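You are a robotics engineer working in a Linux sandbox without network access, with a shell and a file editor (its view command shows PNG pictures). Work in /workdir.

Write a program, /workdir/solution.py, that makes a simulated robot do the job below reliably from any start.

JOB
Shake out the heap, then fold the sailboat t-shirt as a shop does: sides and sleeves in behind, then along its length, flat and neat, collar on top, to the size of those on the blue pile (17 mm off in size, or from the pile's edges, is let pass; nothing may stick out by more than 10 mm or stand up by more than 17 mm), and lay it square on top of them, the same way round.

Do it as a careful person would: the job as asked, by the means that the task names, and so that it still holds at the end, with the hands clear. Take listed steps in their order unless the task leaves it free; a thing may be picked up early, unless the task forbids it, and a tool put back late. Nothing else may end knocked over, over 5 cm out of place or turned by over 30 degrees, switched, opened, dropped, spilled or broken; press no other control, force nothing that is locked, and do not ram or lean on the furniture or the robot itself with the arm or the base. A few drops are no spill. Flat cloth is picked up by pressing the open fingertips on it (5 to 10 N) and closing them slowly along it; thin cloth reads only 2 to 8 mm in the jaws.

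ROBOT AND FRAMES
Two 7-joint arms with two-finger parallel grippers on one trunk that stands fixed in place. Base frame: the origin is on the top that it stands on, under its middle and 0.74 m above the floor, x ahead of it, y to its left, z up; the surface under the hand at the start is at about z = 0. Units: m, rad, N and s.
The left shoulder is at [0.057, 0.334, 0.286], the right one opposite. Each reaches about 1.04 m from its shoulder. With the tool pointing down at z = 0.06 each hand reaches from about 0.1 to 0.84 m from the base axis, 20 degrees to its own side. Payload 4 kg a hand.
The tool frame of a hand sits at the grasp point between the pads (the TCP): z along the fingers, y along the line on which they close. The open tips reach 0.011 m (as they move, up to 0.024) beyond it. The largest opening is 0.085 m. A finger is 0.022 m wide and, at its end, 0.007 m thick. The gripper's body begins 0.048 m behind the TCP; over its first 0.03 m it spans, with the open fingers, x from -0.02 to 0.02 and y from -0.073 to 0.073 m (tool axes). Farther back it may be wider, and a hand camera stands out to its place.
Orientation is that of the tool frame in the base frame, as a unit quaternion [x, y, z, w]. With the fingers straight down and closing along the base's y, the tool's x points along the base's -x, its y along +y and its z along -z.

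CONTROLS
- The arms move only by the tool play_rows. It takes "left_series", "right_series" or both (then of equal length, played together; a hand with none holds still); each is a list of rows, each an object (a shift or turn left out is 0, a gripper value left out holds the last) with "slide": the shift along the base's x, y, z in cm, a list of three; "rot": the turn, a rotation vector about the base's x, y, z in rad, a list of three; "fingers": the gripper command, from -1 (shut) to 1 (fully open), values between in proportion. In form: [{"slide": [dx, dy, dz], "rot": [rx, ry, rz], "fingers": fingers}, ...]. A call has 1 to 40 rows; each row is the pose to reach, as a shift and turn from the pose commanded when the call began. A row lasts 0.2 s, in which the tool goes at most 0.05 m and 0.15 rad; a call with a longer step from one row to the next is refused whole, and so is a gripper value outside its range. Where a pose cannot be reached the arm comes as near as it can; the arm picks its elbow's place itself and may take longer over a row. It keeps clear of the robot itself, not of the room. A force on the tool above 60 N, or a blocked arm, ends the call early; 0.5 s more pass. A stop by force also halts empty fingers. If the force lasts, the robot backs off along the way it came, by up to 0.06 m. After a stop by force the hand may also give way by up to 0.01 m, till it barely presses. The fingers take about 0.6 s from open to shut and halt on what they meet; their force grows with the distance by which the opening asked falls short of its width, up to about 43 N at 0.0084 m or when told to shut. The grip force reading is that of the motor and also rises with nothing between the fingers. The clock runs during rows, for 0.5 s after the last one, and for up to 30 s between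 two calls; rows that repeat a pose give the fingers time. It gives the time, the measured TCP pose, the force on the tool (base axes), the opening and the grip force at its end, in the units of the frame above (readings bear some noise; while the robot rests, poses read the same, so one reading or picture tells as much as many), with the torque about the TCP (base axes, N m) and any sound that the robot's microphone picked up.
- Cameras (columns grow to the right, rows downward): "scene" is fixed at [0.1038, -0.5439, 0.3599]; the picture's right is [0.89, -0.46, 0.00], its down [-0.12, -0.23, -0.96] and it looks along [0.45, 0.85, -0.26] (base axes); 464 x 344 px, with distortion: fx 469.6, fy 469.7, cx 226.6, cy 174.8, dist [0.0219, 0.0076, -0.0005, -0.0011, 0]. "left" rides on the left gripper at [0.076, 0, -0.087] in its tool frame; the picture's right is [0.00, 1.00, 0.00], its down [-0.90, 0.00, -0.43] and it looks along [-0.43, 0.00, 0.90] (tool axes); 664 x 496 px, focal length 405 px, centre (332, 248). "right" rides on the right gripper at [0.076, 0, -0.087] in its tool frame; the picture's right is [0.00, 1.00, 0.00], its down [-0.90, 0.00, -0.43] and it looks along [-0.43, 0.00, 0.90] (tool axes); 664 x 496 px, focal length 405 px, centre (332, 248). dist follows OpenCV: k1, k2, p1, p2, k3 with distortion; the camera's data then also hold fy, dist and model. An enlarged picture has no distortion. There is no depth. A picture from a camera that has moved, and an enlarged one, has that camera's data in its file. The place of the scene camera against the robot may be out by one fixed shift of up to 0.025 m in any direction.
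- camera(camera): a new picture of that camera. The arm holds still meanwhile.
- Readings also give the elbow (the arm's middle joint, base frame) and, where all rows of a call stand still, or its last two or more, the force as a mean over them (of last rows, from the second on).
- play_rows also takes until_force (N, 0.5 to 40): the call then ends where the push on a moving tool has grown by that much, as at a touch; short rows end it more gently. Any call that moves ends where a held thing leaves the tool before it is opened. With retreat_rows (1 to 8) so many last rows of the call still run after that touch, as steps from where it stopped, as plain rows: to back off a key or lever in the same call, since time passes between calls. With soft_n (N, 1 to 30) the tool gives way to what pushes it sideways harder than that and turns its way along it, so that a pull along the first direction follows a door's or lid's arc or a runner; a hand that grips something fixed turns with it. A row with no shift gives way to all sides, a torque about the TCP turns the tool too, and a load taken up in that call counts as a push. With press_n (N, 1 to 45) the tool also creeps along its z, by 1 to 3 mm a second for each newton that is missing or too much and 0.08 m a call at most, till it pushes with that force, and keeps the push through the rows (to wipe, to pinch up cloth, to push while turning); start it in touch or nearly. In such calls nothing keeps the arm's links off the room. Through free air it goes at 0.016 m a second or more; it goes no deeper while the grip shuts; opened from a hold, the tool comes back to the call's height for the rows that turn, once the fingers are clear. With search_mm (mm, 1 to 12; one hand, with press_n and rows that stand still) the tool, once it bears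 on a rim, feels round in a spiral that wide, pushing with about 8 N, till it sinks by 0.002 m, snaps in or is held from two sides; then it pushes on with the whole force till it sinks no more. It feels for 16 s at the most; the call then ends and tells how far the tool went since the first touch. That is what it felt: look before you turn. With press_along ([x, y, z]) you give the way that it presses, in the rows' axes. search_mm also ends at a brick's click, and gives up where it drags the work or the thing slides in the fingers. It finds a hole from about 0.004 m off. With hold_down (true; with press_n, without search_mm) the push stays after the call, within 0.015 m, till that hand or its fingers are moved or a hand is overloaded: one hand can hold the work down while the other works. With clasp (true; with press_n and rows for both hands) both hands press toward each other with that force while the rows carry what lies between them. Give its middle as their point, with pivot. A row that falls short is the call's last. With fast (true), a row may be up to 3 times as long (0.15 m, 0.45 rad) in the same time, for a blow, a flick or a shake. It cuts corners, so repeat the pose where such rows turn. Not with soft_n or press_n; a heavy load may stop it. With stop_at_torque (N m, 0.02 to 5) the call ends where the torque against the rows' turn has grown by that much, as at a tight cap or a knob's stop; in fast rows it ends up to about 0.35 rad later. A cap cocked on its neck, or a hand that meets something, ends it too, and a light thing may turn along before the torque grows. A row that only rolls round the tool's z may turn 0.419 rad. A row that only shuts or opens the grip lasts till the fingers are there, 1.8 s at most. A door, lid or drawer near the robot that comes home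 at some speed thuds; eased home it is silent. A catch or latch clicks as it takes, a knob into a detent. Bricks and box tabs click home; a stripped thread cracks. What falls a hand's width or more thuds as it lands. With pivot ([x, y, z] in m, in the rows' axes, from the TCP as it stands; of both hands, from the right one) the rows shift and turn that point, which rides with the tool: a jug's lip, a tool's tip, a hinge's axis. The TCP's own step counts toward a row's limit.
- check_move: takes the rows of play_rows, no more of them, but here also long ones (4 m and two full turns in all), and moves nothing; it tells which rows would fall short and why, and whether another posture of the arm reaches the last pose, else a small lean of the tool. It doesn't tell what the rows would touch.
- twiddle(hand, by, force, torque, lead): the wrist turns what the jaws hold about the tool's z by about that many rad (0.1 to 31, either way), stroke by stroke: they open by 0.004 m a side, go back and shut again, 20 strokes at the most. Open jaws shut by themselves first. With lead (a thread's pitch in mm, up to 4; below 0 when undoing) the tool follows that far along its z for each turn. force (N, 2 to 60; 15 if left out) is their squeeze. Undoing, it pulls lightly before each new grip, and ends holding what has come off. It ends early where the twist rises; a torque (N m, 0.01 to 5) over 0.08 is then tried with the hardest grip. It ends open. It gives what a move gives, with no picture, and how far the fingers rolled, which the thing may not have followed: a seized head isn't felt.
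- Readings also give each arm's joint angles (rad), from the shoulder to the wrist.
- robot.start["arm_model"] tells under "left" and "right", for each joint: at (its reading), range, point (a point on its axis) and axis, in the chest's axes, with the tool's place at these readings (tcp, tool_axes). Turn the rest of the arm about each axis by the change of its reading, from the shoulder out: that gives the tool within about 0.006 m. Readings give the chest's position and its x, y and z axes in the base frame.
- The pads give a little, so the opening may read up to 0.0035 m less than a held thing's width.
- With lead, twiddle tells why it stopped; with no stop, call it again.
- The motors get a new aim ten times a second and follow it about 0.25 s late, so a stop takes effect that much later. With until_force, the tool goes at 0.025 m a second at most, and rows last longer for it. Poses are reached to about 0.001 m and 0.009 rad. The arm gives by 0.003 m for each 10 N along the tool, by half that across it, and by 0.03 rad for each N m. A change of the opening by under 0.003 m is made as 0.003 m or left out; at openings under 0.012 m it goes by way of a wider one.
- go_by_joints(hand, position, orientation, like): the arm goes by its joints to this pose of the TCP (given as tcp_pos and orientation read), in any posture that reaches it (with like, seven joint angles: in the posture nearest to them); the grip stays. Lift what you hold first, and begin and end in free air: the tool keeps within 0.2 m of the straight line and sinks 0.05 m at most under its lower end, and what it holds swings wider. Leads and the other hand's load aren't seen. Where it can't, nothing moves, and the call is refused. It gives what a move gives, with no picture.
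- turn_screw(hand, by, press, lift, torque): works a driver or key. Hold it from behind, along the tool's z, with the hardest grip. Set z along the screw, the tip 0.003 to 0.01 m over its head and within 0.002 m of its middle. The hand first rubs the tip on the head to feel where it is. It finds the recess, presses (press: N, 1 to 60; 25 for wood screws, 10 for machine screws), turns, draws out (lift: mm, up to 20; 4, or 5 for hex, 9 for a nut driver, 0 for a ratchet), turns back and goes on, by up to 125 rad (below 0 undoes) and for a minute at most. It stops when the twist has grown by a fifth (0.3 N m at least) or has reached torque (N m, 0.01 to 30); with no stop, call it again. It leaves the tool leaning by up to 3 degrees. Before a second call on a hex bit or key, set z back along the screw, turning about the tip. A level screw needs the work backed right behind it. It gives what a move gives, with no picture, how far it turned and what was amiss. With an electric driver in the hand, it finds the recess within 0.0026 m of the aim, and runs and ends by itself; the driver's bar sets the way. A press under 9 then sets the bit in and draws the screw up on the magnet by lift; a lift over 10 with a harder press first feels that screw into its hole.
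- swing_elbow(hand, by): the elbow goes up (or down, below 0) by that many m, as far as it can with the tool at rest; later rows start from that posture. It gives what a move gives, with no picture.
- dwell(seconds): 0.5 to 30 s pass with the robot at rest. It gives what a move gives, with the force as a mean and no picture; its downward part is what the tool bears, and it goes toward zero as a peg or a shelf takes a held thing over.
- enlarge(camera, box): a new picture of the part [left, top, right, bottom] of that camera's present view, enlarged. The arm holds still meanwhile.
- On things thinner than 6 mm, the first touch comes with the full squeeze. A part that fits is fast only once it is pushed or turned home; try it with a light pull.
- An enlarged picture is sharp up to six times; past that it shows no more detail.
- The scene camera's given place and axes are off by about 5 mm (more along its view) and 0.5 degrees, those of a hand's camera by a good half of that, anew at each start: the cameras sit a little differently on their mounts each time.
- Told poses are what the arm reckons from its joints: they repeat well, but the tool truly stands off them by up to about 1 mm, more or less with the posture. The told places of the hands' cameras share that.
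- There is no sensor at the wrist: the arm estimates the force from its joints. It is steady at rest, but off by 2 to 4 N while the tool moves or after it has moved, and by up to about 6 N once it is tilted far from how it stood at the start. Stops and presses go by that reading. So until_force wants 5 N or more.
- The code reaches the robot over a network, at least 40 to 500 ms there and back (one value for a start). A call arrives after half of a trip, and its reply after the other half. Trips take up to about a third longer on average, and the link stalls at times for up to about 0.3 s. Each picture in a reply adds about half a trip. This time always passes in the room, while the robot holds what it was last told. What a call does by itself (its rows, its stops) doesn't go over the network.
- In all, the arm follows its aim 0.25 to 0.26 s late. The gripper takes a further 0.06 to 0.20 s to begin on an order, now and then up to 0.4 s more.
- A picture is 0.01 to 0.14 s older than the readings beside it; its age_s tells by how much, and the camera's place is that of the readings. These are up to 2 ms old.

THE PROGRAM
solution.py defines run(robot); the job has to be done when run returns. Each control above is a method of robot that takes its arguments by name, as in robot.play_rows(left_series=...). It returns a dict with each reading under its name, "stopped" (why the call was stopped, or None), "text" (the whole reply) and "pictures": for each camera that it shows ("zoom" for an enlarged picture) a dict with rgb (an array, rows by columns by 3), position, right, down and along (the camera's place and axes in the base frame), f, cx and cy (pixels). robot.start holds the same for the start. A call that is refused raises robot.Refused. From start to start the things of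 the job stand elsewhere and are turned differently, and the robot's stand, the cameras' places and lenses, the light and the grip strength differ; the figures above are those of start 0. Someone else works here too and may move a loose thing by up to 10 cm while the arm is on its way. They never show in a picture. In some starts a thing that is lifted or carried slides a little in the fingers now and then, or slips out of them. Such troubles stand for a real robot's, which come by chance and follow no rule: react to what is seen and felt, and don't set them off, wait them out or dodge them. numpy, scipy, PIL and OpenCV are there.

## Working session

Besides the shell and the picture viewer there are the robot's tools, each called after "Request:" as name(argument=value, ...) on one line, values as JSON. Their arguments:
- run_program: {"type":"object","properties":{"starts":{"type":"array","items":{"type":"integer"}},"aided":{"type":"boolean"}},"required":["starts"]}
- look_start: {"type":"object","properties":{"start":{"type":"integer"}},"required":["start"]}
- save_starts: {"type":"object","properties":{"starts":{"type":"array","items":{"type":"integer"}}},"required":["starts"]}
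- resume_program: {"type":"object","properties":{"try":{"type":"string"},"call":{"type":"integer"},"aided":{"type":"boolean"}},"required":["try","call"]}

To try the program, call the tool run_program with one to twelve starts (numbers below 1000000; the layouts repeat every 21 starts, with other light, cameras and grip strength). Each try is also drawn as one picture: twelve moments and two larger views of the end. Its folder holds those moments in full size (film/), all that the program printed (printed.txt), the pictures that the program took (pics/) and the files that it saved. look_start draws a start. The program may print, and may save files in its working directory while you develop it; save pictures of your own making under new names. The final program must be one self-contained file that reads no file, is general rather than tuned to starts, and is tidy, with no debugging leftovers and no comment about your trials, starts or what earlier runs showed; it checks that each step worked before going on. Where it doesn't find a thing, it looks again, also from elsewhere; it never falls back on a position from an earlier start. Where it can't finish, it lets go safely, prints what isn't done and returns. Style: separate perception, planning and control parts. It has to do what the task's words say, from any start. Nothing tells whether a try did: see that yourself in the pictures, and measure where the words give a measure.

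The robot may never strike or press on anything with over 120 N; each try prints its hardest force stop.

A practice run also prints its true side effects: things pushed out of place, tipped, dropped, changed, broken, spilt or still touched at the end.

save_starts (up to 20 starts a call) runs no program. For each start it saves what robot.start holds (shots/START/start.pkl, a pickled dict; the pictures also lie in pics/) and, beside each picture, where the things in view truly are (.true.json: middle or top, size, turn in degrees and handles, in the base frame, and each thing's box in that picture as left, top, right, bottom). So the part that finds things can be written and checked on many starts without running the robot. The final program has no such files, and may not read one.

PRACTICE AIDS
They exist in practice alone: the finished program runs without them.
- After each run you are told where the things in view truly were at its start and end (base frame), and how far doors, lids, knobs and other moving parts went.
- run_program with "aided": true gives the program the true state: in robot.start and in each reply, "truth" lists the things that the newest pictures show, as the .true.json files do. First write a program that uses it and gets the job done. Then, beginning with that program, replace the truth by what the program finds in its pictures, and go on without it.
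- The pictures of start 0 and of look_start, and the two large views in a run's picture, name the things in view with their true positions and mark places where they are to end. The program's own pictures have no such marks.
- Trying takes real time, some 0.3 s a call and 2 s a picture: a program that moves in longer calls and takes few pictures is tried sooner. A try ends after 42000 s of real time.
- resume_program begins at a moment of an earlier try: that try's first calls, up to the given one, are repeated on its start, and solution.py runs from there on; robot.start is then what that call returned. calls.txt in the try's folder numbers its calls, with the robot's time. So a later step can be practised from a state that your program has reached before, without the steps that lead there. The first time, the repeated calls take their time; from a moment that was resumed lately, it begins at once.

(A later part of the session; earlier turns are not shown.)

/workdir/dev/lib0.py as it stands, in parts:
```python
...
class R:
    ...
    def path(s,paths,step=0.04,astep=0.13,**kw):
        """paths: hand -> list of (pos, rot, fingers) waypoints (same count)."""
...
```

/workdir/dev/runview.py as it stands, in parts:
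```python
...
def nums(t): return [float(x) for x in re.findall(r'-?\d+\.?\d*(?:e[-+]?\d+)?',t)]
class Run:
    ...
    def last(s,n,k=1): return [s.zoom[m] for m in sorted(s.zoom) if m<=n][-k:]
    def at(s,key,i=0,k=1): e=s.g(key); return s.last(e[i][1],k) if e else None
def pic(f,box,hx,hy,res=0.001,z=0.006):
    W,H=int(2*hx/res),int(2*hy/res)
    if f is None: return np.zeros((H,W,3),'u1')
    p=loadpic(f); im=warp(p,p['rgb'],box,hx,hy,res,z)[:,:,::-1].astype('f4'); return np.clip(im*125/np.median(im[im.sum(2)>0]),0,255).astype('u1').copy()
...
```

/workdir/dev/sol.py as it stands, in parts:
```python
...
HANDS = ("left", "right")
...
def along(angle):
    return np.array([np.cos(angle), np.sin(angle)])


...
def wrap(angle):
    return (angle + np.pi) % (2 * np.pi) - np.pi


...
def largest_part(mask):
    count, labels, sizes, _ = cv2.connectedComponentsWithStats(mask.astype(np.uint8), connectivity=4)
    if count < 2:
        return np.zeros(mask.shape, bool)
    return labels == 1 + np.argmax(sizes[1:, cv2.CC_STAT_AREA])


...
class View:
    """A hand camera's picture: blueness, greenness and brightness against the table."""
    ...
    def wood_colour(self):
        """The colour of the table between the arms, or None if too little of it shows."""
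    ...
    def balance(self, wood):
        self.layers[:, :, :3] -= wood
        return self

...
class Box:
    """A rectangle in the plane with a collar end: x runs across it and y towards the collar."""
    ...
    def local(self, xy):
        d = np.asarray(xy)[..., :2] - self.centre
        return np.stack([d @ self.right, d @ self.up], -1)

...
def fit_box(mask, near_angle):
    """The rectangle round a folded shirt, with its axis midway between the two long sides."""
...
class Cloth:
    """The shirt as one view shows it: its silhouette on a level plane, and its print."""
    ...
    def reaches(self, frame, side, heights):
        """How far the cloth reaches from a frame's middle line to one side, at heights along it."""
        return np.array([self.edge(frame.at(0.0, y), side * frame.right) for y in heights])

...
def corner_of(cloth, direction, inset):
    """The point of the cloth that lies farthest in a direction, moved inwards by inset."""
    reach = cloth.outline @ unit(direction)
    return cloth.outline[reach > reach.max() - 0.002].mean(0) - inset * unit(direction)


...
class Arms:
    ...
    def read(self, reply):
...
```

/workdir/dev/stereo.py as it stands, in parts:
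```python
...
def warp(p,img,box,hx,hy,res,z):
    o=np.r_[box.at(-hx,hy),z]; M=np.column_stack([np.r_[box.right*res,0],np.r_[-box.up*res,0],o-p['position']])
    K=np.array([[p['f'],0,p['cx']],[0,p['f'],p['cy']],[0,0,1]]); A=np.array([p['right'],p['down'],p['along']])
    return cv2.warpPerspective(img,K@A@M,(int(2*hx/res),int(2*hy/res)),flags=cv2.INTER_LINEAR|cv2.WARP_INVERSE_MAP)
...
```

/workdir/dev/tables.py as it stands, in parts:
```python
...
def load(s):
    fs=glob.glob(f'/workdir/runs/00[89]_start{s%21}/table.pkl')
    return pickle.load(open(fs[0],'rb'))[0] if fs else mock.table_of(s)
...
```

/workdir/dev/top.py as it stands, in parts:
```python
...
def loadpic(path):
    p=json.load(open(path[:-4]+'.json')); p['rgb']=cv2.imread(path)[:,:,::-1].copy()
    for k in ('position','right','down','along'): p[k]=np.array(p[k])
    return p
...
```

```bash
cd /workdir/dev; cat > t34.py <<'E'
import sys,pickle
from runview import *
np.set_printoptions(precision=0,suppress=True,linewidth=200)
for d in sorted(sum((glob.glob(f'/workdir/runs/{b}_start*') for b in sys.argv[1:]),[])):
    n=os.path.basename(d)
    try: r=Run(n)
    except Exception as e: continue
    if not(r.g('PACKET') and r.g('STRIP')): continue
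    e=r.g('STRIP')[0]; s=nums(e[2]); strip=Box(r.body.at(s[0],s[1]),r.body.angle+s[2],s[3],s[4]); pk=r.g('PACKET')[0]; k=nums(pk[2])
    P=[x for x in r.g('PLAN') if e[1]<=x[1]<=pk[1]]; J=[x for x in r.g('JAWS') if e[1]<=x[1]<=pk[1]]
    for x,j in zip(P,J):
        p=np.array([nums(t) for t in re.findall(r'array\(\[([^\]]*)\]',x[2])]); t=''
        for a in sorted((0,2),key=lambda a:strip.local(p[a])[0]):
            o=along(p[a,3]+np.pi/2); o=o*np.sign(o@strip.up); h=strip.local(p[a,:2]-0.024*o); en=strip.local(p[a+1])
            t+='| %3d %3d sk%4.1f sl%4.1f end%4d %s '%(h[0]*1e3,(h[1]-strip.length/2)*1e3,np.arccos(o@strip.up),p[a,4:]@along(p[a,3]),(en[1]-strip.length/2)*1e3,j[2].split()[1+a//2])
        print(n[1:3]+n[-3:],'L%d'%(strip.length*1e3),t,'-> x%3d fold%4d tip%4d len %d a%5.2f'%(k[0]*1e3,(k[1]+k[4]/2-strip.length/2)*1e3,(k[1]-k[4]/2+strip.length/2)*1e3,k[4]*1e3,k[2]) if x is P[-1] else '')
E
python t34.py 017 018 019
cat > v8.py <<'E'
from runview import *
ims=[]
for n,k in(('019_start328',(120,132)),('019_start323',(131,143))):
    r=Run(n)
    for q in k: ims.append(pic(r.last(q)[0],Box(r.body.at(0,0.13),r.body.angle,0,0),0.13,0.12,0.0008,0.008))
cv2.imwrite('/workdir/view/a.png',np.hstack(ims))
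E
python v8.py
```

```text
17273 L435 | -59 -60 sk 0.4 sl-0.0 end-480 3.2/5 |  60 -57 sk 0.4 sl 0.0 end-482 2.7/12  -> x -1 fold-268 tip -61 len 227 a 0.07
17274 L439 | -53 -51 sk 0.7 sl 0.1 end-483 2.9/24 |  54 -54 sk 0.7 sl 0.5 end-482 2.9/5  -> x -1 fold-277 tip -66 len 227 a 0.05
17276 L443 | -59 -70 sk 0.4 sl 0.0 end-469 5.6/6 |  60 -70 sk 0.4 sl 0.0 end-469 4.3/6  -> x -2 fold-276 tip -59 len 225 a 0.06
17277 L443 | -61 -52 sk 0.4 sl 0.4 end-489 3.6/10 |  58 -65 sk 0.4 sl 0.0 end-477 3.2/5  -> x  5 fold-273 tip -56 len 227 a 0.10
17280 L446 | -52 -52 sk 0.7 sl 0.0 end-482 2.4/8 |  54 -59 sk 0.7 sl 0.0 end-475 4.8/4  -> x  6 fold-279 tip -46 len 214 a-0.03
17281 L440 | -57 -66 sk 0.6 sl 0.0 end-473 4.4/4 |  59 -77 sk 0.6 sl-0.0 end-464 4.4/6  -> x -2 fold-281 tip -74 len 233 a 0.00
17282 L440 | -53 -55 sk 0.7 sl 0.3 end-480 2.4/32 |  53 -59 sk 0.7 sl 0.0 end-476 2.4/13  -> x  0 fold-280 tip -69 len 229 a 0.04
17287 L431 | -58 -74 sk 0.4 sl-0.0 end-467 32.3/26 |  61 -66 sk 0.4 sl 0.0 end-475 3.5/14  -> x 23 fold-264 tip -39 len 206 a-0.46
18296 L435 | -70 -47 sk 0.6 sl 0.0 end-472 3.6/28 |  73 -54 sk 0.6 sl 0.0 end-464 3.6/32  -> x -5 fold-279 tip -80 len 236 a 0.00
18299 L440 | -71 -74 sk 0.6 sl 0.1 end-447 2.5/2 |  72 -63 sk 0.6 sl-0.0 end-458 1.9/20  -> x  6 fold-264 tip -51 len 226 a-0.06
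18300 L444 | -70 -41 sk 0.6 sl 0.4 end-477 1.6/33 |  73 -53 sk 0.6 sl-0.0 end-466 1.9/8  -> x  3 fold-272 tip -45 len 217 a-0.05
18302 L441 | -71 -43 sk 0.6 sl 0.1 end-477 2.7/18 |  72 -51 sk 0.6 sl 0.0 end-469 2.7/31  -> x  3 fold-281 tip -62 len 221 a 0.03
18304 L440 | -71 -44 sk 0.6 sl 0.3 end-476 2.6/32 |  71 -52 sk 0.6 sl 0.0 end-469 3.3/32  -> x  1 fold-284 tip -67 len 223 a 0.02
18308 L444 | -73 -45 sk 0.9 sl 0.2 end-474 3.3/8 |  71 -47 sk 0.9 sl-0.0 end-471 2.2/30  -> x -4 fold-277 tip -54 len 221 a 0.03
18309 L445 | -71 -44 sk 0.6 sl 0.0 end-470 4.0/20 |  72 -49 sk 0.6 sl 0.0 end-465 4.4/6  -> x -8 fold-273 tip -48 len 221 a 0.03
18310 L443 | -69 -47 sk 0.6 sl-0.0 end-470 3.4/21 |  73 -50 sk 0.6 sl 0.0 end-466 2.7/10  -> x -4 fold-266 tip -47 len 224 a 0.01
18311 L442 | -71 -42 sk 0.6 sl 0.1 end-476 3.2/24 |  72 -51 sk 0.6 sl-0.0 end-468 2.4/37  -> x  2 fold-274 tip -67 len 235 a-0.03
18313 L444 | -74 -45 sk 0.6 sl-0.0 end-476 4.0/7 |  69 -54 sk 0.6 sl 0.0 end-466 4.0/8  -> x -1 fold-265 tip -52 len 230 a 0.07
18314 L446 | -72 -62 sk 0.6 sl-0.0 end-453 2.0/26 |  71 -60 sk 0.6 sl-0.0 end-454 2.3/19  -> x -4 fold-263 tip -42 len 225 a 0.03
19315 L449 | -72 -45 sk 0.6 sl-0.1 end-472 3.3/32 |  71 -54 sk 0.6 sl 0.0 end-463 5.1/4  -> x -4 fold-278 tip -49 len 221 a 0.01
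19316 L443 | -69 -43 sk 0.6 sl 0.3 end-473 2.7/37 |  74 -57 sk 0.6 sl-0.0 end-458 2.3/33  -> x -6 fold-278 tip -59 len 224 a 0.02
19318 L433 | -72 -47 sk 0.6 sl-0.0 end-470 4.3/9 |  71 -51 sk 0.6 sl-0.0 end-466 2.4/45  -> x  6 fold-281 tip -68 len 220 a 0.04
19319 L437 | -71 -47 sk 0.6 sl 0.6 end-472 2.8/10 |  72 -51 sk 0.6 sl-0.0 end-469 2.3/24  -> x  1 fold-272 tip -63 len 228 a 0.08
19320 L451 | -72 -71 sk 0.6 sl-0.0 end-449 1.7/40 |  72 -51 sk 0.6 sl-0.0 end-469 2.3/35  -> x  5 fold-276 tip -41 len 216 a-0.05
19321 L437 | -67 -51 sk 0.6 sl 0.3 end-469 2.2/28 |  76 -161 sk 0.6 sl 0.0 end-359 1.1/34  -> x -6 fold-265 tip -62 len 234 a-0.11
19322 L445 | -72 -49 sk 0.9 sl 0.1 end-468 2.0/42 |  71 -50 sk 0.9 sl-0.0 end-465 3.1/38  -> x  7 fold-277 tip -62 len 229 a-0.04
19323 L439 | -71 -43 sk 0.6 sl-0.6 end-473 0.0/36 |  71 -54 sk 0.6 sl 0.0 end-463 4.0/7  
19323 L439 | -68 -61 sk 0.6 sl 0.0 end-455 3.3/43 |  76 -75 sk 0.6 sl 0.0 end-442 3.3/16  -> x  7 fold-271 tip -42 len 209 a 0.01
19324 L447 | -71 -46 sk 0.6 sl-0.1 end-470 3.2/14 |  72 -48 sk 0.6 sl 0.0 end-468 3.2/38  -> x  0 fold-277 tip -66 len 237 a-0.00
19328 L447 | -69 -45 sk 0.9 sl-0.3 end-470 0.0/21 |  73 -51 sk 0.9 sl 0.0 end-466 0.0/4  
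19328 L447 | -68 -79 sk 0.6 sl-0.1 end-436 2.8/12 |  74 -89 sk 0.6 sl-0.0 end-428 3.7/4  -> x -1 fold-264 tip -37 len 221 a-0.03
19334 L443 | -73 -70 sk 0.6 sl-0.1 end-449 2.3/14 |  70 -54 sk 0.6 sl 0.0 end-464 2.3/24  -> x -5 fold-267 tip -50 len 226 a 0.02
19335 L441 | -68 -47 sk 0.6 sl-0.0 end-471 3.6/20 |  75 -173 sk 0.6 sl-0.0 end-347 1.2/2  -> x-12 fold-276 tip -45 len 209 a 0.29
```

View /workdir/view/a.png

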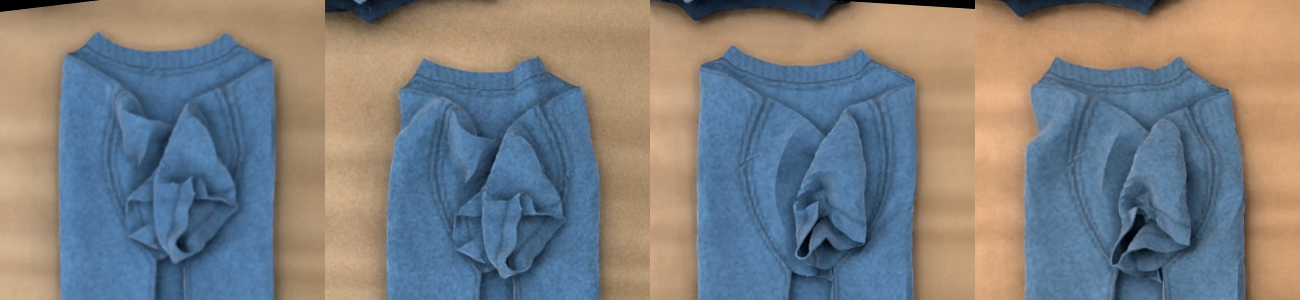

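```bash
cd /workdir/dev; cat > t35.py <<'E'
import sys,pickle
from runview import *
def mask_of(f,box,z):
    P=loadpic(f); im=warp(P,P['rgb'],box,0.15,0.17,0.001,z).astype('f4')
    bl=cv2.GaussianBlur(np.log(im[...,2]+1)-np.log(im[...,0]+1),(0,0),1); core=np.median(bl[100:150,120:180]); g=cv2.GaussianBlur(np.log(im[...,1]+1),(0,0),1); gl=np.median(g[100:150,120:180])
    m=largest_part(cv2.morphologyEx(((bl>core-0.3)&(g>gl-0.5)).astype('u1'),cv2.MORPH_OPEN,np.ones((3,3)))>0)
    o=np.zeros(m.shape,'u1'); cv2.fillPoly(o,[cv2.convexHull(np.argwhere(m)[:,::-1].astype('i4'))],1); return o>0
def prof(m,ys):
    o=[]
    for y in ys:
        x=np.flatnonzero(m[int(170-y)]); o.append((x[0]+x[-1]+1)/2-150 if len(x) else np.nan)
    return o
def ends(m,xs): return [(170-np.flatnonzero(m[:,150+x])[-1]) for x in xs]
if __name__=='__main__':
  for d in sorted(sum((glob.glob(f'/workdir/runs/{b}_start*') for b in sys.argv[1:]),[])):
    n=os.path.basename(d)
    try: r=Run(n)
    except Exception as e: continue
    if not(r.g('STACK') and r.g('PACKET')): continue
    s=r.g('STACK')[0]; p=nums([x for x in r.g('PILE') if x[1]<s[1]][-1][2]); pile=Box(p[1:3],p[3],0,0)
    pl=[x for x in r.g('PLAN') if x[1]<s[1]][-1]; P=np.array([nums(t) for t in re.findall(r'array\(\[([^\]]*)\]',pl[2])])
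    if len(P)!=4 or P[1,2]<0.04: pl=[x for x in r.g('PLAN') if x[1]<s[1]][-2]; P=np.array([nums(t) for t in re.findall(r'array\(\[([^\]]*)\]',pl[2])])
    if len(P)!=4: continue
    e=r.g('STRIP')[-1]; v=nums(e[2]); strip=Box(r.body.at(v[0],v[1]),r.body.angle+v[2],0,0); k=nums(r.g('PACKET')[-1][2]); pk=Box(strip.at(k[0],k[1]),strip.angle+np.pi+k[2],0,0)
    a=mask_of(r.last(pl[1])[0],pk,0.016); b=mask_of(r.at('STACK',0,2)[0],pile,0.056)
    turn=wrap(pile.angle-pk.angle); come=pile.local(pk.centre); E=pile.local(P[[1,3]])
    f=lambda z:' '.join('%3.0f'%q for q in z)
    print(n[1:3]+n[-3:],'pk',f(prof(a,(-85,0,60))),'f',f(ends(a,(-55,55))),'| st',f(prof(b,(-85,0,60))),'f',f(ends(b,(-55,55))),'| end',f(E.mean(0)*1e3),'turn%5.1f from%5.2f%5.2f'%(turn,*come),'lean',*re.findall(r'float64\(([\d.]+)',pl[2]),'d',pl[2].split()[2])
E
python t35.py 018 019
```

```text
18296 pk   2  -1   0 f -116 -107 | st  -4 -10 -10 f -131 -120 | end   0 -104 turn  1.2 from 0.03 0.41 lean 0.47 0.46 d 0.0
18299 pk   2   2   4 f -106 -111 | st  -0   2   1 f -109 -110 | end   0 -102 turn  0.1 from-0.32 0.22 lean 0.78 0.3 d 0.0
18300 pk   4  -0   3 f -108 -101 | st   4  -1  -1 f -115 -105 | end  -0 -95 turn  0.0 from-0.08 0.52 lean 1.09 0.61 d 0.0
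18302 pk  12   1   2 f -83 -93 | st  -3 -26 -32 f -99 -99 | end  -0 -78 turn  1.8 from 0.25 0.31 lean 0.6 0.44 d 0.0
18304 pk   1   0   2 f -108 -109 | st  -1  -2  -1 f -115 -114 | end   1 -102 turn  0.4 from-0.21 0.38 lean 0.46 0.3 d 0.0
18308 pk   0  -0  -1 f -109 -106 | st   2   8  12 f -98 -106 | end   0 -99 turn  0.9 from 0.42 0.34 lean 0.45 0.31 d 0.0
18309 pk   2   1   2 f -109 -107 | st  -7  -6  -5 f -114 -113 | end   0 -101 turn  0.1 from 0.04 0.54 lean 0.51 0.25 d 0.0
18310 pk   1  -2   0 f -111 -107 | st   4  -0  -2 f -109 -104 | end  -0 -100 turn  0.5 from-0.18 0.35 lean 0.52 0.28 d 0.0
18311 pk  -0  -0   2 f -115 -114 | st   2   3   6 f -118 -118 | end  -0 -106 turn  0.7 from 0.46 0.25 lean 0.48 0.51 d 0.0
18313 pk  18   2  -0 f -82 -96 | st  -1   2   4 f -93 -94 | end  -0 -72 turn  1.4 from 0.17 0.33 lean 0.65 0.34 d 2.0
19315 pk   1   1   0 f -109 -109 | st   6   4   4 f -107 -108 | end   0 -95 turn  0.3 from 0.19 0.53 lean 0.51 0.29 d 0
19316 pk   0  -0  -2 f -112 -105 | st   4   2  -1 f -114 -107 | end   0 -89 turn  0.1 from 0.05 0.54 lean 0.4 0.29 d 0
19318 pk   4  -1   2 f -107 -103 | st  23  21  22 f -96 -107 | end  22 -86 turn  0.2 from 0.10 0.57 lean 0.39 0.29 d 0
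19319 pk   0   2   0 f -109 -112 | st  13  16  18 f -110 -114 | end   0 -88 turn -0.0 from-0.08 0.53 lean 1.12 0.34 d 0
19321 pk  12  -2  -4 f -114 -94 | st  24  18  12 f -52 -99 | end  -1 -73 turn  0.1 from-0.06 0.54 lean 0.7 0.22 d 5
19322 pk   2   0   3 f -111 -109 | st  -0   0  -1 f -93 -93 | end  -1 -72 turn  1.4 from-0.01 0.32 lean 0.69 0.27 d 0
19323 pk   2   2   2 f -103 -99 | st   4   6  10 f -100 -103 | end  -0 -83 turn  0.1 from-0.02 0.52 lean 0.64 0.43 d 0
19324 pk  -0  -2   0 f -117 -114 | st   5   4   2 f -118 -116 | end   0 -94 turn -0.0 from-0.04 0.55 lean 0.84 0.29 d 0
19328 pk   0  -1  -2 f -109 -103 | st -16 -14 -10 f -113 -115 | end -10 -108 turn  0.3 from 0.06 0.52 lean 0.35 0.32 d 0
19334 pk   0   1   0 f -110 -110 | st  -2  -6 -10 f -112 -107 | end  -0 -93 turn  1.5 from 0.17 0.34 lean 0.57 0.33 d 5
19335 pk  -2  -0   2 f -98 -103 | st   5   6   4 f -94 -95 | end   0 -83 turn -0.1 from-0.25 0.23 lean 0.66 0.3 d 2
```

```bash
cd /workdir/runs; for d in 018_start* 019_start*; do echo -n "${d:1:2}${d: -3} "; grep -h "^STATE inspect\|^STACK" $d/log.txt | sed -E "s/^STATE.*'top_z': ([0-9.]+).*/T\1/; s/^STACK [0-9]+ \[[^]]*\] ([0-9.]+) ([0-9.]+).*/(\1 +\2)/" | tr '\n' ' '; echo; done; grep -h "^STATE inspect" 019_start315/log.txt | tail -1 | cut -c1-900
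```

```text
18295 
18296 T0.078 (0.072 +0.013) T0.075 (0.07 +0.01) 
18299 T0.084 (0.07 +0.013) T0.078 (0.07 +0.007) 
18300 T0.079 (0.075 +0.01) T0.078 (0.074 +0.009) 
18302 T0.078 (0.068 +0.01) T0.073 (0.069 +0.007) 
18304 T0.077 (0.065 +0.009) T0.074 (0.066 +0.006) 
18308 T0.079 (0.069 +0.01) T0.079 (0.068 +0.009) 
18309 T0.078 (0.069 +0.012) T0.076 (0.069 +0.009) 
18310 T0.076 (0.071 +0.01) T0.076 (0.07 +0.009) 
18311 T0.076 (0.07 +0.009) T0.074 (0.072 +0.007) 
18313 T0.083 (0.068 +0.016) T0.082 (0.066 +0.011) 
18314 
19315 T0.076 (0.068 +0.008) 
19316 T0.079 (0.065 +0.01) T0.077 (0.067 +0.007) 
19318 T0.084 (0.062 +0.017) T0.083 (0.063 +0.014) T0.079 (0.062 +0.011) 
19319 T0.078 (0.067 +0.011) 
19320 
19321 T0.084 (0.072 +0.017) T0.08 (0.073 +0.012) 
19322 T0.085 (0.064 +0.018) 
19323 T0.081 (0.064 +0.014) T0.079 (0.065 +0.012) 
19324 T0.078 (0.067 +0.01) T0.076 (0.068 +0.008) 
19328 T0.081 (0.074 +0.011) 
19334 T0.084 (0.074 +0.013) T0.083 (0.074 +0.013) T0.086 (0.074 +0.015) T0.08 (0.075 +0.009) 
19335 T0.08 (0.061 +0.013) T0.083 (0.066 +0.012) T0.078 (0.065 +0.008) 
STATE inspect {'centre': [0.383, 0.303, 0.055], 'corners': [[0.429, 0.418, 0.052], [0.27, 0.364, 0.056], [0.338, 0.167, 0.055], [0.5, 0.237, 0.056]], 'top_z': 0.076, 'own_corners': [[0.434, 0.233, 0.058], [0.397, 0.211, 0.053], [0.348, 0.287, 0.05], [0.433, 0.322, 0.059]], 'lies_open': 0.27, 'neck': [0.411, 0.193, 0.043]}
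```

```bash
cd /workdir; cp -r src src_v5; cd dev; cat ed.py; cat t23.py | head -30; cat t16.py; cat tables.py | head -40
```

```text
def sub(name,*pairs):
    p=f'/workdir/src/{name}.py'; s=open(p).read()
    for a,b in zip(pairs[::2],pairs[1::2]):
        assert s.count(a)==1,(name,s.count(a),a[:80]); s=s.replace(a,b)
    open(p,'w').write(s)
from sol import *
import sol,tables,util,sys,time
from stereo import truepile
def space_of(s):
    sp=Space(); sp.table=tables.load(s%21); sp.pile=truepile(s); return sp
def report(sp,b):
    log=[]; keep=sol.ranked
    def spy(*a):
        o=keep(*a); c,st,mv,_=o[0]; rows,_=in_steps(mv,0.04,0.2); P=np.stack([rows[h] for h in HANDS],1)
        (l,lb),(r,rb)=(sp.room(h,P[:,k]) for k,h in enumerate(HANDS))
        log.append('%.0f(d%.0f %d,%d,%d l%.1f)'%(c,st.drawback,l.min()*1000,r.min()*1000,arm_gap(lb,rb).min()*1000,np.linalg.norm(P[...,4:],axis=-1).max())); return o
    sol.ranked=spy; sp.margin=SITE_MARGIN; sol.folding_cost(sp,b,1e9); sp.margin=MARGIN; sol.ranked=keep
    cb=clearance(sp,on_shirt(b,*dense(mirrored(BODY_OUTLINE)).T)).min(); cs=clearance(sp,on_shirt(b,*mirrored(SLEEVE_OUTLINE).T)).min()
    return ' '.join(map(str,[np.round(b.centre,2),round(np.degrees(b.angle)),'clear %d %d'%(cb*1000,cs*1000),*log]))
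if __name__=='__main__':
  for s in map(int,sys.argv[1:]):
    sp=space_of(s); t=time.time(); b=choose_site(sp)
    print(s,report(sp,b),'pile',round(np.degrees(sp.pile.angle)),'cpu',round(time.time()-t),flush=True)
import sys,io,contextlib,traceback,mock,importlib,sol,tables,time,numpy as np
from sol import *
exp=importlib.import_module(sys.argv[1])
def clipx(P,lo,hi): return np.c_[P[:,0].clip(lo,hi),P[:,1]]
SH=mirrored(np.array([[0.161,0],[0.158,0.25],[0.2,0.25],[0.232,0.32],[0.19,0.365],[0.125,0.398],[0.052,0.437]]))
JOB=[None]; init=Job.__init__
def spy(s,r): JOB[0]=s; init(s,r)
Job.__init__=spy
keep=sol.shaken_area
def cso(step):
    o=keep(step); c=o.mean(0); JOB[0].area=Box(c,bearing(o[0]-o[3]),0,0); m.polys=[(JOB[0].area.at(*np.array([[0.155,-0.12],[0.16,0.02],[0.21,0.1],[0.05,0.16],[-0.05,0.16],[-0.21,0.1],[-0.16,0.02],[-0.155,-0.12]]).T),(65,110,150),0.004)]; return o
sol.shaken_area=cso
pp=Job.push_pile
def push_pile(job,goal):
    old=job.space.pile.centre; pp(job,goal); d=job.space.pile.centre-old; m.pile=dict(m.pile,centre=[*(np.array(m.pile['centre'][:2])+d),0.031])
    if len(m.polys[0])>2 and m.polys[0][2]>0.05: m.polys=[(p[0]+d,*p[1:]) for p in m.polys]
Job.push_pile=push_pile
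sol.relief=lambda views,places:np.full(len(places),0.039 if len(places)>0 else 0)
def hook():
    n=[0]
    def h(s,w0):
        if any(w0[h]<0.001 and s.w[h]>0.01 for h in HANDS):
            job=JOB[0]; i=min(n[0],5); n[0]+=1
            strip=clipx(SH,-0.092,0.092); pk=np.array([[0.092,-0.028],[0.092,0.2],[-0.092,0.2],[-0.092,-0.028]])
            put=lambda P:on_shirt(job.site,*P.T)
            P=[SH,put(SH),put(clipx(SH,-0.09,1)),put(strip),put(pk),job.space.pile.corners()][i]
            s.polys=[(P,(65,110,150),0.054 if i==5 else 0.004)]+([(job.space.pile.corners(-0.06) if i==5 else put(np.array([[.03,.05],[.03,.1],[-.03,.1],[-.03,.05]])),(200,60,60),0.055 if i==5 else 0.016)] if i>=4 else [])
    return h
s=int(sys.argv[2]); m=mock.Mock(s%21,tables.load(s%21),True); m.hook=hook()
c=np.array(m.shirt['own_corners'])[:,:2]; u=unit(c[2]-c[3]); mid=(c[2]+c[3])/2
m.polys=[(np.array([c[2]+0.012*u,mid+0.09*left_of(u)-0.02*u,c[3]-0.022*u,mid-0.09*left_of(u)-0.02*u]),(65,110,150))]
buf=io.StringIO(); t=time.time()
try:
    with contextlib.redirect_stdout(buf): exp.run(m,s)
except Exception: print(traceback.format_exc()[-700:])
L=buf.getvalue().split('\n')
print(s,'t',round(m.t),'worst',round(m.worst,3),'cpu',round(time.time()-t,1),*[l[:90] for l in L if l.startswith(('ROOM','SITE','Not','The','Start'))],'db',*[l.split()[2] for l in L if l.startswith('PLAN')],'mock',buf.getvalue().count('MOCK'),flush=True)
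open(f'/tmp/mock{s}.txt','w').write(buf.getvalue())
import glob,pickle,sol,util,numpy as np,cv2,mock
def load(s):
    fs=glob.glob(f'/workdir/runs/00[89]_start{s%21}/table.pkl')
    return pickle.load(open(fs[0],'rb'))[0] if fs else mock.table_of(s)
if __name__=='__main__':
    ims=[]
    for s in range(21):
        T=load(s); fs=sorted(glob.glob(f'/workdir/runs/00[89]_start{s}/pics/*.png'))[3:7]
        im=np.zeros((760,540,3),'u1')
        for f in fs:
            p=util.loadpic(f); m=util.rgbmap(p); seen=sol.View(p).from_above()[3]; im[seen]=(m*(120/np.median(m[seen]))).clip(0,255).astype('u1')[seen]
        im[T.clutter]=(0,0,160); util.poly(im,T.corners,(0,255,0),w=2)
        for w in T.walls: util.poly(im,[w[:2]*w[2]+sol.left_of(w[:2]),w[:2]*w[2]-sol.left_of(w[:2])],(0,0,255),False,2)
        for p in sol.POSTS: cv2.circle(im,tuple(int(v) for v in sol.to_cell(p[:2])),int(p[2]/sol.CELL),(255,255,255),2)
        ims.append(util.upright(im)[50:,50:-50]); print(s,np.round(T.walls,3).tolist(),end='; ')
    cv2.imwrite('../view/b.png',util.sheet(ims,6,320,list(range(21))))
```

```bash
cd /workdir/runs; awk '/^PACKET/{f=1} f' 019_start319/log.txt | awk '/^STATE/{exit} {print}' | grep -v "check_move\|swing" | tail -16 | cut -c1-330
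```

```text
#172 camera n=0 {'camera': 'left'} real=2 t=None
#173 camera n=0 {'camera': 'right'} real=3 t=None
#175 play_rows n=2 {} real=40 t=337.5 l:[0.487, -0.159, 0.034] w=0.0600 g=0.0 F=[0.3, 0.7, -0.4] q=[0.8, 0.9, 0.1, 1.3, -0.5, 0.7, -0.5] e=[0.3, 0.09, 0.53] r:[0.344, -0.193, 0.033] w=0.0605 g=0.0 F=[-0.9, 1.1, 1.0] q=[0.6, 0.6, -0.2, 2.3, 1.1, 0.5, 1.7] e=[0.26, -0.2, 0.63]
#176 play_rows n=10 {'press_n': 8.5, 'press_along': [0, 0, -1]} real=100 t=340.4 l:[0.49, -0.178, 0.028] w=0.0189 g=2.2 F=[-1.1, 5.1, 11.0] q=[0.8, 1.0, 0.1, 1.3, -0.5, 0.7, -0.5] e=[0.3, 0.07, 0.52] r:[0.352, -0.208, 0.028] w=0.0191 g=3.2 F=[-3.0, 5.7, 8.9] q=[0.6, 0.6, -0.1, 2.3, 1.2, 0.4, 1.7] e=[0.26, -0.2, 0.63]
#177 play_rows n=2 {} real=90 t=342.2 l:[0.489, -0.189, 0.03] w=0.0076 g=21.3 F=[-0.4, 1.4, 7.4] q=[0.9, 1.0, 0.1, 1.2, -0.5, 0.7, -0.5] e=[0.3, 0.07, 0.52] r:[0.357, -0.217, 0.029] w=0.0080 g=22.9 F=[0.7, 2.1, 9.0] q=[0.6, 0.6, -0.1, 2.4, 1.2, 0.4, 1.7] e=[0.26, -0.2, 0.63]
JAWS 7.6/21 8.0/23
#179 play_rows n=32 {} real=262 t=350.3 l:[0.31, 0.328, 0.07] w=0.0071 g=21.2 F=[-2.8, -1.7, 5.9] q=[-0.6, 0.6, -0.1, 2.3, -0.6, 0.7, 1.0] e=[0.24, 0.47, 0.64] r:[0.187, 0.289, 0.077] w=0.0071 g=21.0 F=[2.1, -2.9, 6.5] q=[1.0, 1.2, -0.7, 0.9, 0.3, 1.3, 2.1] e=[0.29, -0.02, 0.46]
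HELD 7.1/21 7.1/21
#180 play_rows n=5 {} real=80 t=352.9 l:[0.312, 0.334, 0.125] w=0.0283 g=0.1 F=[-2.5, 0.7, -0.4] q=[-0.6, 0.4, -0.1, 2.2, -0.5, 0.9, 0.9] e=[0.2, 0.43, 0.67] r:[0.193, 0.293, 0.128] w=0.0281 g=0.0 F=[1.9, 0.0, 0.1] q=[1.0, 1.1, -0.7, 0.8, 0.3, 1.4, 2.1] e=[0.28, -0.02, 0.48]
DID True 180 23:57:54
#182 play_rows n=10 {} real=10 t=357.1 l:[0.461, 0.412, 0.194] w=0.0851 g=0.0 F=[-0.6, -1.5, 0.1] q=[-0.2, 0.4, 0.1, 1.8, -0.0, 1.0, 0.0] e=[0.21, 0.36, 0.68] r:[0.314, 0.135, 0.438] w=0.0851 g=0.1 F=[1.3, 1.2, 1.8] q=[0.6, 0.6, -0.7, 0.7, 0.1, 1.8, 1.9] e=[0.27, -0.19, 0.63]
#184 dwell n=0 {'seconds': 0.5} real=4 t=360.5
#185 enlarge n=0 {'camera': 'right', 'box': [122, 24, 513, 315]} real=2 t=None
#187 play_rows n=3 {} real=7 t=363.8 l:[0.461, 0.412, 0.194] w=0.0851 g=0.1 F=[-0.8, -1.2, 0.4] q=[-0.1, 0.4, 0.1, 1.8, -0.0, 1.0, 0.0] e=[0.21, 0.36, 0.68] r:[0.313, 0.025, 0.439] w=0.0851 g=0.0 F=[0.7, 1.4, -0.9] q=[0.5, 0.3, -0.3, 1.1, -0.2, 1.8, 2.3] e=[0.18, -0.26, 0.68]
#188 dwell n=0 {'seconds': 0.5} real=6 t=365.2
#189 enlarge n=0 {'camera': 'right', 'box': [216, 28, 591, 308]} real=2 t=None
```

```bash
cd /workdir/dev; cat > t36.py <<'E'
import sys,ast
from runview import *
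for d in sorted(sum((glob.glob(f'/workdir/runs/{b}_start*') for b in sys.argv[1:]),[])):
    n=os.path.basename(d); r=Run(n)
    if not r.g('STACK'): continue
    s=r.g('STACK')[0]; p=nums([x for x in r.g('PILE') if x[1]<s[1]][-1][2]); pile=Box(p[1:3],p[3],p[4],p[5])
    pt=[x for x in r.g('PT') if x[1]<s[1]]
    if not pt: continue
    T=ast.literal_eval(pt[-1][2].split(' ',2)[2]); T=[t for t in T if t[0]!='sail']
    st=ast.literal_eval([x for x in r.g('STATE') if x[2].startswith('STATE inspect')][0][2].split(' ',2)[2])
    c=pile.local(np.array(st['corners'])); f=lambda z:' '.join('%3.0f'%(q*1e3) for q in np.ravel(z))
    o=np.array([c[:,0].max(),-c[:,0].min(),c[:,1].max(),-c[:,1].min()])-np.repeat([0.189,0.229],2)/2
    print(n[1:3]+n[-3:],'pile true',f(pile.local(np.array(T[-1][1:3]))),'h',f(p[6]),'| shirt',f(pile.local(np.array(st['centre']))),'corner over',f(o),'| seen',f(nums(s[2])[1:5]))
E
python t36.py 018 019; grep -h "^PT" ../runs/019_start319/log.txt | tail -1
```

```text
18296 pile true  -7   6 h  46 | shirt  -8 -20 corner over  -9   7 -12  12 | seen -11  10  -1  15
18299 pile true   1   0 h  34 | shirt   1  -1 corner over -10 -15  -7 -15 | seen  -5  -2   0 -14
18300 pile true  -3  -0 h  44 | shirt   0  -6 corner over  -4 -15 -10  -6 | seen  -5   0  10  -4
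18302 pile true  -5  12 h  38 | shirt -53  37 corner over -28  66  48 -32 | seen -33  28  32 -36
18304 pile true   0   6 h  40 | shirt  -2 -10 corner over  -6  -4 -11  -4 | seen  -5  -0  -1  -2
18308 pile true   2   2 h  35 | shirt   8  -3 corner over  10 -11  -9 -10 | seen  12  -9   5  -8
18309 pile true  -6  12 h  41 | shirt  -6 -12 corner over  -6  -2 -22  -2 | seen  -7   5  -4  -3
18310 pile true  -0  -4 h  40 | shirt  -2 -10 corner over  -2  -8 -13  -2 | seen  -1  -1  -1  -7
18311 pile true  -0  -2 h  41 | shirt   3 -19 corner over  -6 -12 -16   1 | seen  -0  -8  -6   2
18313 pile true   4  12 h  36 | shirt   8   9 corner over  -5 -22  13 -23 | seen  11   2  19 -25
19315 pile true  -3   7 h  31 | shirt   3 -10 corner over  -5  -8 -11  -9 | seen   1  -4  -2  -5
19316 pile true  -7  16 h  34 | shirt   1 -13 corner over  -9 -11 -18  -1 | seen  -6  -0 -12  -0
19318 pile true  -6  20 h  31 | shirt  27  -6 corner over  17 -42  -6 -16 | seen  24 -25  -3  -6
19319 pile true  -8  12 h  37 | shirt  12 -12 corner over  10 -16 -23  -4 | seen  17 -16  -3  -0
19321 pile true  -2   5 h  42 | shirt   6   3 corner over  -3 -17   9  -9 | seen   1   4  12  -5
19322 pile true  -4  11 h  36 | shirt  -1   8 corner over   6 -13   1 -25 | seen   3   4  11 -27
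19323 pile true  -1  15 h  37 | shirt   9  -1 corner over  17 -19  -5 -19 | seen   7 -11  -5 -13
19324 pile true  -1   9 h  36 | shirt   4 -14 corner over -11  -8 -14  -6 | seen  -4  11  -7   3
19328 pile true -10  17 h  35 | shirt  -4 -19 corner over  -7 -10 -16  -1 | seen -20   7  -6   6
19334 pile true   4  15 h  42 | shirt  -9  -7 corner over -22   8  12 -17 | seen -19   8   3  -3
19335 pile true  -2   5 h  35 | shirt   1   3 corner over -10   6   8 -26 | seen   7  -0   4 -23
PT pile [('fold', 0.259, 0.216, 0.031, -169.0, 0), ('fold', 0.272, 0.206, 0.01, -171.0, 0), ('sail', 0.437, -0.274, 0.016, 0, 0.042)]
```

```bash
cd /workdir/dev; cat > t37.py <<'E'
import sys,ast
from runview import *
for d in sorted(sum((glob.glob(f'/workdir/runs/{b}_start*') for b in sys.argv[1:]),[])):
    n=os.path.basename(d); r=Run(n); t=''
    f=lambda z:' '.join('%3.0f'%(q*1e3) for q in np.ravel(z))
    for k in (0,-1):
        if not r.g('PT'): continue
        e=r.g('PILE')[k]; p=nums(e[2]); pile=Box(p[1:3],p[3],p[4],p[5]); pt=[x for x in r.g('PT') if x[1]<=e[1]][-1]
        T=sorted([q for q in ast.literal_eval(pt[2].split(' ',2)[2]) if q[0]!='sail'],key=lambda q:-q[3])
        t+=' | '+' '.join(f(pile.local(np.array(q[1:3])))+' a%3.0f'%np.degrees(wrap(2*(np.radians(q[4])-pile.angle-np.pi/2))/2) for q in T)+' '+f(p[4:7])
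    print(n[1:3]+n[-3:],len(r.g('PUSH')),t)
E
python t37.py 018 019; python - <<'E'
import json,glob
f=sorted(glob.glob('/workdir/shots/0/pics/*scene*.true.json')+glob.glob('/workdir/shots/0/*scene*.true.json'))[0]; print(json.dumps(json.load(open(f)))[:1500])
E
```

```text
18295 0  |   0   0 a -0  -6  12 a -3 192 231  35 |   0   0 a -0  -6  12 a -3 192 231  35
18296 2  |   1   2 a -1  -6   8 a -3 190 230  46 |   2   1 a -1  -7   6 a -4 192 229  46
18299 3  |   2   1 a -1   4  11 a -3 192 231  35 |   1   0 a -1   2  10 a -4 191 232  34
18300 0  |   3   1 a -1   3  11 a -4 191 231  42 |  -3  -0 a -1  -3  10 a -4 189 229  44
18302 0  |   2  -0 a -1  -2  10 a -4 191 232  37 |  -1   2 a -1  -5  12 a -4 191 232  38
18304 2  |  -3   1 a -1  -3  10 a -4 192 230  35 |   0   6 a -1   4  17 a -4 190 231  40
18308 2  |   1   2 a -1   0   9 a -4 192 231  30 |   2   2 a -1   8   9 a -2 193 231  35
18309 2  |  -4  -2 a -1 -13  11 a -4 191 231  32 |   3   1 a -1  -6  12 a -4 192 230  41
18310 4  |  -7  -1 a -2 -16  12 a -4 192 231  40 |  -0  -4 a -2  -7   9 a -4 191 231  40
18311 0  |  -0  -2 a -1  -8  11 a -4 191 230  40 |  -0  -2 a -1  -8  11 a -4 191 231  41
18313 0  |   3   3 a -1   5  13 a -4 192 232  35 |   3   2 a -1   4  12 a -4 192 231  36
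18314 3  |   3   2 a -1  -6  15 a -4 192 231  34 |  -1   1 a -1  -8  14 a -4 192 229  36
19315 4  |  -2  -4 a -1 -11   9 a -4 190 229  33 |   1  -3 a -1  -3   7 a -2 192 231  31
19316 0  |  -1   2 a -1  -7  15 a -4 192 229  35 |  -1   3 a -1  -7  16 a -4 192 230  34
19318 0  |  -2   8 a -1 -11  20 a -4 192 230  33 |   3   7 a -1  -6  20 a -4 192 232  31
19319 0  |  -5   2 a -1 -15  15 a -3 192 232  38 |   3  -1 a -1  -8  12 a -3 193 230  37
19320 4  |   1  -1 a -1   3   9 a -3 192 231  43 |   2  -1 a -0   5   7 a -2 192 230  41
19321 0  |  -1  -1 a -1  -1   9 a -4 191 231  39 |  -2   5 a -1  -2  15 a -4 191 231  42
19322 0  |   0   4 a -1  -8  11 a -4 191 230  41 |   4   5 a -1  -4  11 a -4 192 232  36
19323 0  |   3   6 a -1  -1  16 a -4 190 230  36 |   3   5 a -0  -1  15 a -3 190 230  37
19324 2  |   0   0 a -1   1  10 a -3 192 230  41 |   2  -0 a -1  -1   9 a -3 188 229  36
19328 0  |  -1   4 a -1 -10  17 a -4 190 230  36 |  -1   4 a -1 -10  17 a -4 190 230  35
19334 0  |   1   5 a -1   4  15 a -4 191 230  41 |   1   5 a -1   4  15 a -4 191 229  42
19335 2  |   2   1 a -1  -8  14 a -4 191 230  33 |  -2   5 a -1 -10  18 a -4 190 230  35
{"time_s": 0.0, "things": [{"name": "sailboat t-shirt", "centre": [0.446, -0.018, 0.032], "corners": [[0.384, 0.093, 0.008], [0.342, 0.014, 0.002], [0.529, -0.107, 0.003], [0.553, -0.056, 0.004]], "top_z": 0.111, "own_corners": [[0.524, -0.003, 0.001], [0.453, -0.02, 0.001], [0.385, 0.074, 0.001], [0.51, -0.087, 0.001]], "lies_open": 0.21, "neck": [0.36, -0.006, 0.005], "box": [199, 223, 363, 327]}, {"name": "folded t-shirt", "centre": [0.266, 0.206, 0.031], "size": [0.189, 0.229, 0.021], "yaw": -165.0, "tilt": 0, "foot_top_z": [0.021, 0.042], "box": [39, 213, 186, 286]}, {"name": "folded t-shirt", "centre": [0.278, 0.196, 0.01], "size":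 [0.189, 0.229, 0.021], "yaw": -168.0, "tilt": 0, "foot_top_z": [-0.002, 0.022], "box": [46, 248, 191, 298]}]}
```

```bash
cd /workdir/dev; cat >> runview.py <<'E'
def view_of(r,f):
    if not hasattr(r,'wood'):
        fs=sorted(glob.glob(r.dir+'/pics/*.png'),key=lambda f:int(os.path.basename(f).split('_')[0])); fs=[f for f in fs if int(os.path.basename(f).split('_')[0])>0]
        r.wood={h:View(loadpic([f for f in fs if h in os.path.basename(f)][0])).wood_colour() for h in HANDS}
        r.hand=dict(zip(r.zoom.values(),[re.search("'camera': '(\\w+)",l).group(1) for l in r.L if l.startswith('#') and ' enlarge ' in l]))
    return View(loadpic(f)).balance(r.wood[r.hand[f]])
def pile_at(r,n):
    p=nums([x for x in r.g('PILE') if x[1]<=n][-1][2]); return Box(p[1:3],*p[3:7])
def cloth_at(r,n,z):
    import tables
    return Cloth(view_of(r,r.last(n)[0]),tables.load(r.start%21),pile_at(r,n),z)
E
python - <<'E'
import re
s=open('/workdir/dev/runview.py').read()
a=s.index("if __name__=='__main__':"); b=s.index('def view_of')
open('/workdir/dev/runview.py','w').write(s[:a]+s[b:]+s[a:b])
E
cat > t38.py <<'E'
from runview import *
for d in sorted(glob.glob('/workdir/runs/01[89]_start*')):
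    n=os.path.basename(d); r=Run(n)
    if not r.g('STRIP'): continue
    e=r.g('STRIP')[0]; ns=[e[1]]+([132] if r.start==328 else [143] if r.start==323 else [])
    strip=fit_box(cloth_at(r,e[1],0.008).mask,r.body.angle)
    for m in ns:
        c=cloth_at(r,m,0.008); t=''
        for side in(-1,1):
            k=strip.local(corner_of(c,1.7*side*strip.right+strip.up,0)); x=k[0]-side*0.018; P=strip.local(c.outline); top=P[np.abs(P[:,0]-x)<0.003,1].max()
            t+='| %4.0f %4.0f top %4.0f w30 %3.0f'%(k[0]*1e3,(k[1]-strip.length/2)*1e3,(top-strip.length/2)*1e3,c.reaches(strip,side,[k[1]-0.03])[0]*1e3)
        print(n[1:3]+n[-3:],t,'slack %.0f'%((strip.length/2-P[:,1].max())*1e3))
E
python t38.py
```

```text
18296 |  -82  -22 top  -11 w30  85|   82  -26 top  -16 w30  88 slack 1
18299 |  -70  -18 top   -3 w30  73|   66  -20 top   -6 w30  77 slack 1
18300 |  -78  -15 top   -4 w30  80|   72  -21 top   -3 w30  81 slack 1
18302 |  -84  -17 top   -5 w30  85|   84  -27 top  -16 w30  85 slack 1
18304 |  -80  -20 top   -5 w30  84|   83  -26 top  -12 w30  85 slack 1
18308 |  -83  -20 top   -3 w30  87|   80  -24 top  -11 w30  85 slack 1
18309 |  -86  -19 top  -10 w30  89|   86  -25 top  -15 w30  90 slack 1
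18310 |  -77  -20 top   -4 w30  81|   80  -24 top  -12 w30  85 slack 1
18311 |  -76  -16 top   -1 w30  83|   79  -25 top  -12 w30  83 slack 1
18313 |  -80  -18 top   -4 w30  89|   87  -36 top  -21 w30  84 slack 1
18314 |  -67  -12 top   -2 w30  77|   83  -44 top  -20 w30  85 slack 1
19315 |  -82  -19 top   -5 w30  88|   82  -30 top  -17 w30  87 slack 1
19316 |  -79  -18 top   -3 w30  85|   85  -32 top  -20 w30  87 slack 1
19318 |  -84  -22 top   -9 w30  86|   81  -25 top  -12 w30  87 slack 1
19319 |  -79  -22 top   -4 w30  84|   82  -24 top  -13 w30  88 slack 1
19320 |  -67  -17 top   -2 w30  76|   75  -21 top   -9 w30  79 slack 1
19321 |  -66  -17 top   -1 w30  75|   88  -34 top  -18 w30  87 slack 1
19322 |  -83  -22 top  -12 w30  87|   84  -26 top  -12 w30  88 slack 1
19323 |  -83  -20 top   -5 w30  85|   84  -30 top  -18 w30  88 slack 1
19323 |  -77  -33 top  -11 w30  75|   78  -40 top  -29 w30  84 slack 11
19324 |  -80  -19 top   -9 w30  83|   79  -22 top   -6 w30  84 slack 1
19328 |  -80  -21 top   -5 w30  85|   84  -24 top  -13 w30  88 slack 1
19328 |  -72  -46 top  -21 w30  73|   72  -47 top  -35 w30  80 slack 21
19334 |  -65   -6 top   -7 w30  74|   83  -27 top  -19 w30  84 slack 1
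19335 |  -71  -19 top   -4 w30  80|   79  -41 top  -14 w30  90 slack 1
```

```bash
cd /workdir/runs; grep -n "^Start\|^Backing\|^Not done\|STOP\|stopped\|^PLAN\|^JAWS" 019_start320/log.txt | awk -F: '$1>200' | cut -c1-250 | sed -n '/Start/,$p' | head -30
```

```text
239:Starting again: the shirt is not folded to the size of the pile.
254:PLAN 200 4.0 {'left': (array([ 0.347, -0.168,  0.004,  1.412,  0.   ,  0.   ]), array([ 0.598, -0.216,  0.012,  0.626, -0.141,  0.141]), np.float64(0.2)), 'right': (array([ 0.313, -0.383,  0.004,  1.412,  0.036,  0.222]), array([ 0.282, -0.444,  
261:JAWS 6.4/31 5.5/29
263:#208 play_rows n=17 {} real=197 t=347.8 l:[0.446, -0.072, 0.338] w=0.0055 g=27.7 F=[-10.6, -8.1, -0.9] q=[0.8, 0.6, 0.1, 1.0, -0.2, 1.5, -1.3] e=[0.22, 0.17, 0.64] r:[0.234, -0.255, 0.305] w=0.0049 g=26.7 F=[10.1, 8.1, 0.9] q=[0.8, 0.2, 0.2, 1.8,
264:Backing off: a move ended early (stopped in row 17 (right hand): the arm was blocked; the commanded pose is now the measured one).
293:PLAN 231 11.2 {'left': (array([ 0.464, -0.048,  0.004,  0.638,  0.   ,  0.   ]), array([ 0.607, -0.204,  0.012,  0.638,  0.   ,  0.4  ]), np.float64(0.4)), 'right': (array([ 0.277, -0.187,  0.004,  0.638,  0.09 ,  0.067]), array([ 0.293, -0.436, 
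300:JAWS 5.2/39 6.7/33
302:#239 play_rows n=14 {} real=127 t=394.8 l:[0.489, -0.039, 0.342] w=0.0052 g=38.4 F=[-1.3, 0.4, -1.0] q=[0.7, 0.7, 0.1, 0.8, -0.3, 1.7, -1.2] e=[0.27, 0.17, 0.61] r:[0.194, -0.258, 0.336] w=0.0000 g=0.0 F=[1.6, 0.3, -0.8] q=[0.8, 0.3, 0.1, 1.8, 0.
335:PLAN 265 11.8 {'left': (array([ 0.51 ,  0.003,  0.004, -1.18 , -0.114,  0.277]), array([ 0.294, -0.437,  0.012,  0.642,  0.   ,  0.6  ]), np.float64(0.85)), 'right': (array([ 0.606, -0.237,  0.004, -1.18 , -0.228,  0.555]), array([ 0.606, -0.203,
342:JAWS 3.5/37 8.7/28
381:PLAN 303 29.2 {'left': (array([ 0.426, -0.292,  0.004, -0.308, -0.25 ,  0.08 ]), array([ 0.64 , -0.076,  0.012, -2.231,  0.   ,  0.2  ]), np.float64(0.42)), 'right': (array([ 0.636, -0.207,  0.004,  2.833, -0.429,  0.136]), array([ 0.4  , -0.384,
388:JAWS 4.3/25 6.1/27
427:PLAN 343 9.0 {'left': (array([ 0.654, -0.253,  0.004, -0.011, -0.6  ,  0.007]), array([ 0.198, -0.2  ,  0.012, -2.34 , -0.141,  0.141]), np.float64(0.85)), 'right': (array([ 0.639,  0.002,  0.004,  3.131, -0.15 ,  0.002]), array([ 0.433, -0.397, 
431:#347 play_rows n=2 {} real=15 t=566.8 l:[0.634, -0.256, 0.067] w=0.0409 g=0.1 F=[-4.7, 0.7, -3.1] q=[1.1, 1.3, 0.4, 0.7, 0.2, 0.9, -1.1] e=[0.26, -0.02, 0.42] r:[0.636, 0.002, 0.027] w=0.0397 g=0.1 F=[0.2, 0.2, -0.5] q=[0.5, 1.0, -0.2, 1.1, 0.3, 
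432:Backing off: a move ended early (stopped in row 2 (left hand): the arm was blocked (hand on something outside); the commanded pose is now the measured one).
437:#351 play_rows n=10 {} real=14 t=572.2 l:[0.501, -0.093, 0.244] w=0.0847 g=0.0 F=[-0.7, -3.7, -3.1] q=[1.2, 0.6, 0.3, 1.4, 0.3, 1.0, -0.9] e=[0.16, 0.11, 0.63] r:[0.558, -0.051, 0.372] w=0.0847 g=0.2 F=[-0.4, 0.2, 1.0] q=[0.3, 0.7, -0.3, 0.7, -0.
458:PLAN 367 9.0 {'left': (array([ 0.654, -0.253,  0.004,  0.009, -0.6  , -0.006]), array([ 0.198, -0.2  ,  0.012, -2.34 ,  0.   ,  0.2  ]), np.float64(0.85)), 'right': (array([ 0.634,  0.002,  0.004,  3.151, -0.225, -0.002]), array([ 0.433, -0.397, 
462:#371 play_rows n=2 {} real=20 t=596.9 l:[0.627, -0.261, 0.059] w=0.0400 g=0.0 F=[-3.1, 0.3, -1.1] q=[1.1, 1.3, 0.5, 0.5, -0.0, 1.0, -1.0] e=[0.25, -0.03, 0.39] r:[0.63, 0.003, 0.031] w=0.0403 g=0.1 F=[0.2, 0.0, -1.5] q=[0.5, 1.0, -0.2, 1.2, 0.4, 
463:Backing off: a move ended early (stopped in row 2 (left hand): the force on the tool passed its limit at 60 N (the readings are from after the stop); the commanded pose is now the measured one).
465:#373 play_rows n=5 {} real=32 t=599.4 l:[0.626, -0.263, 0.16] w=0.0368 g=0.0 F=[-12.2, 9.2, -1.2] q=[1.1, 1.2, 0.5, 0.4, 0.0, 1.2, -1.0] e=[0.25, -0.02, 0.42] r:[0.629, 0.003, 0.204] w=0.0403 g=0.1 F=[0.0, -0.1, -0.2] q=[0.5, 0.8, -0.2, 1.0, 0.3,
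508:Not done: the shirt would not lie flat.
```

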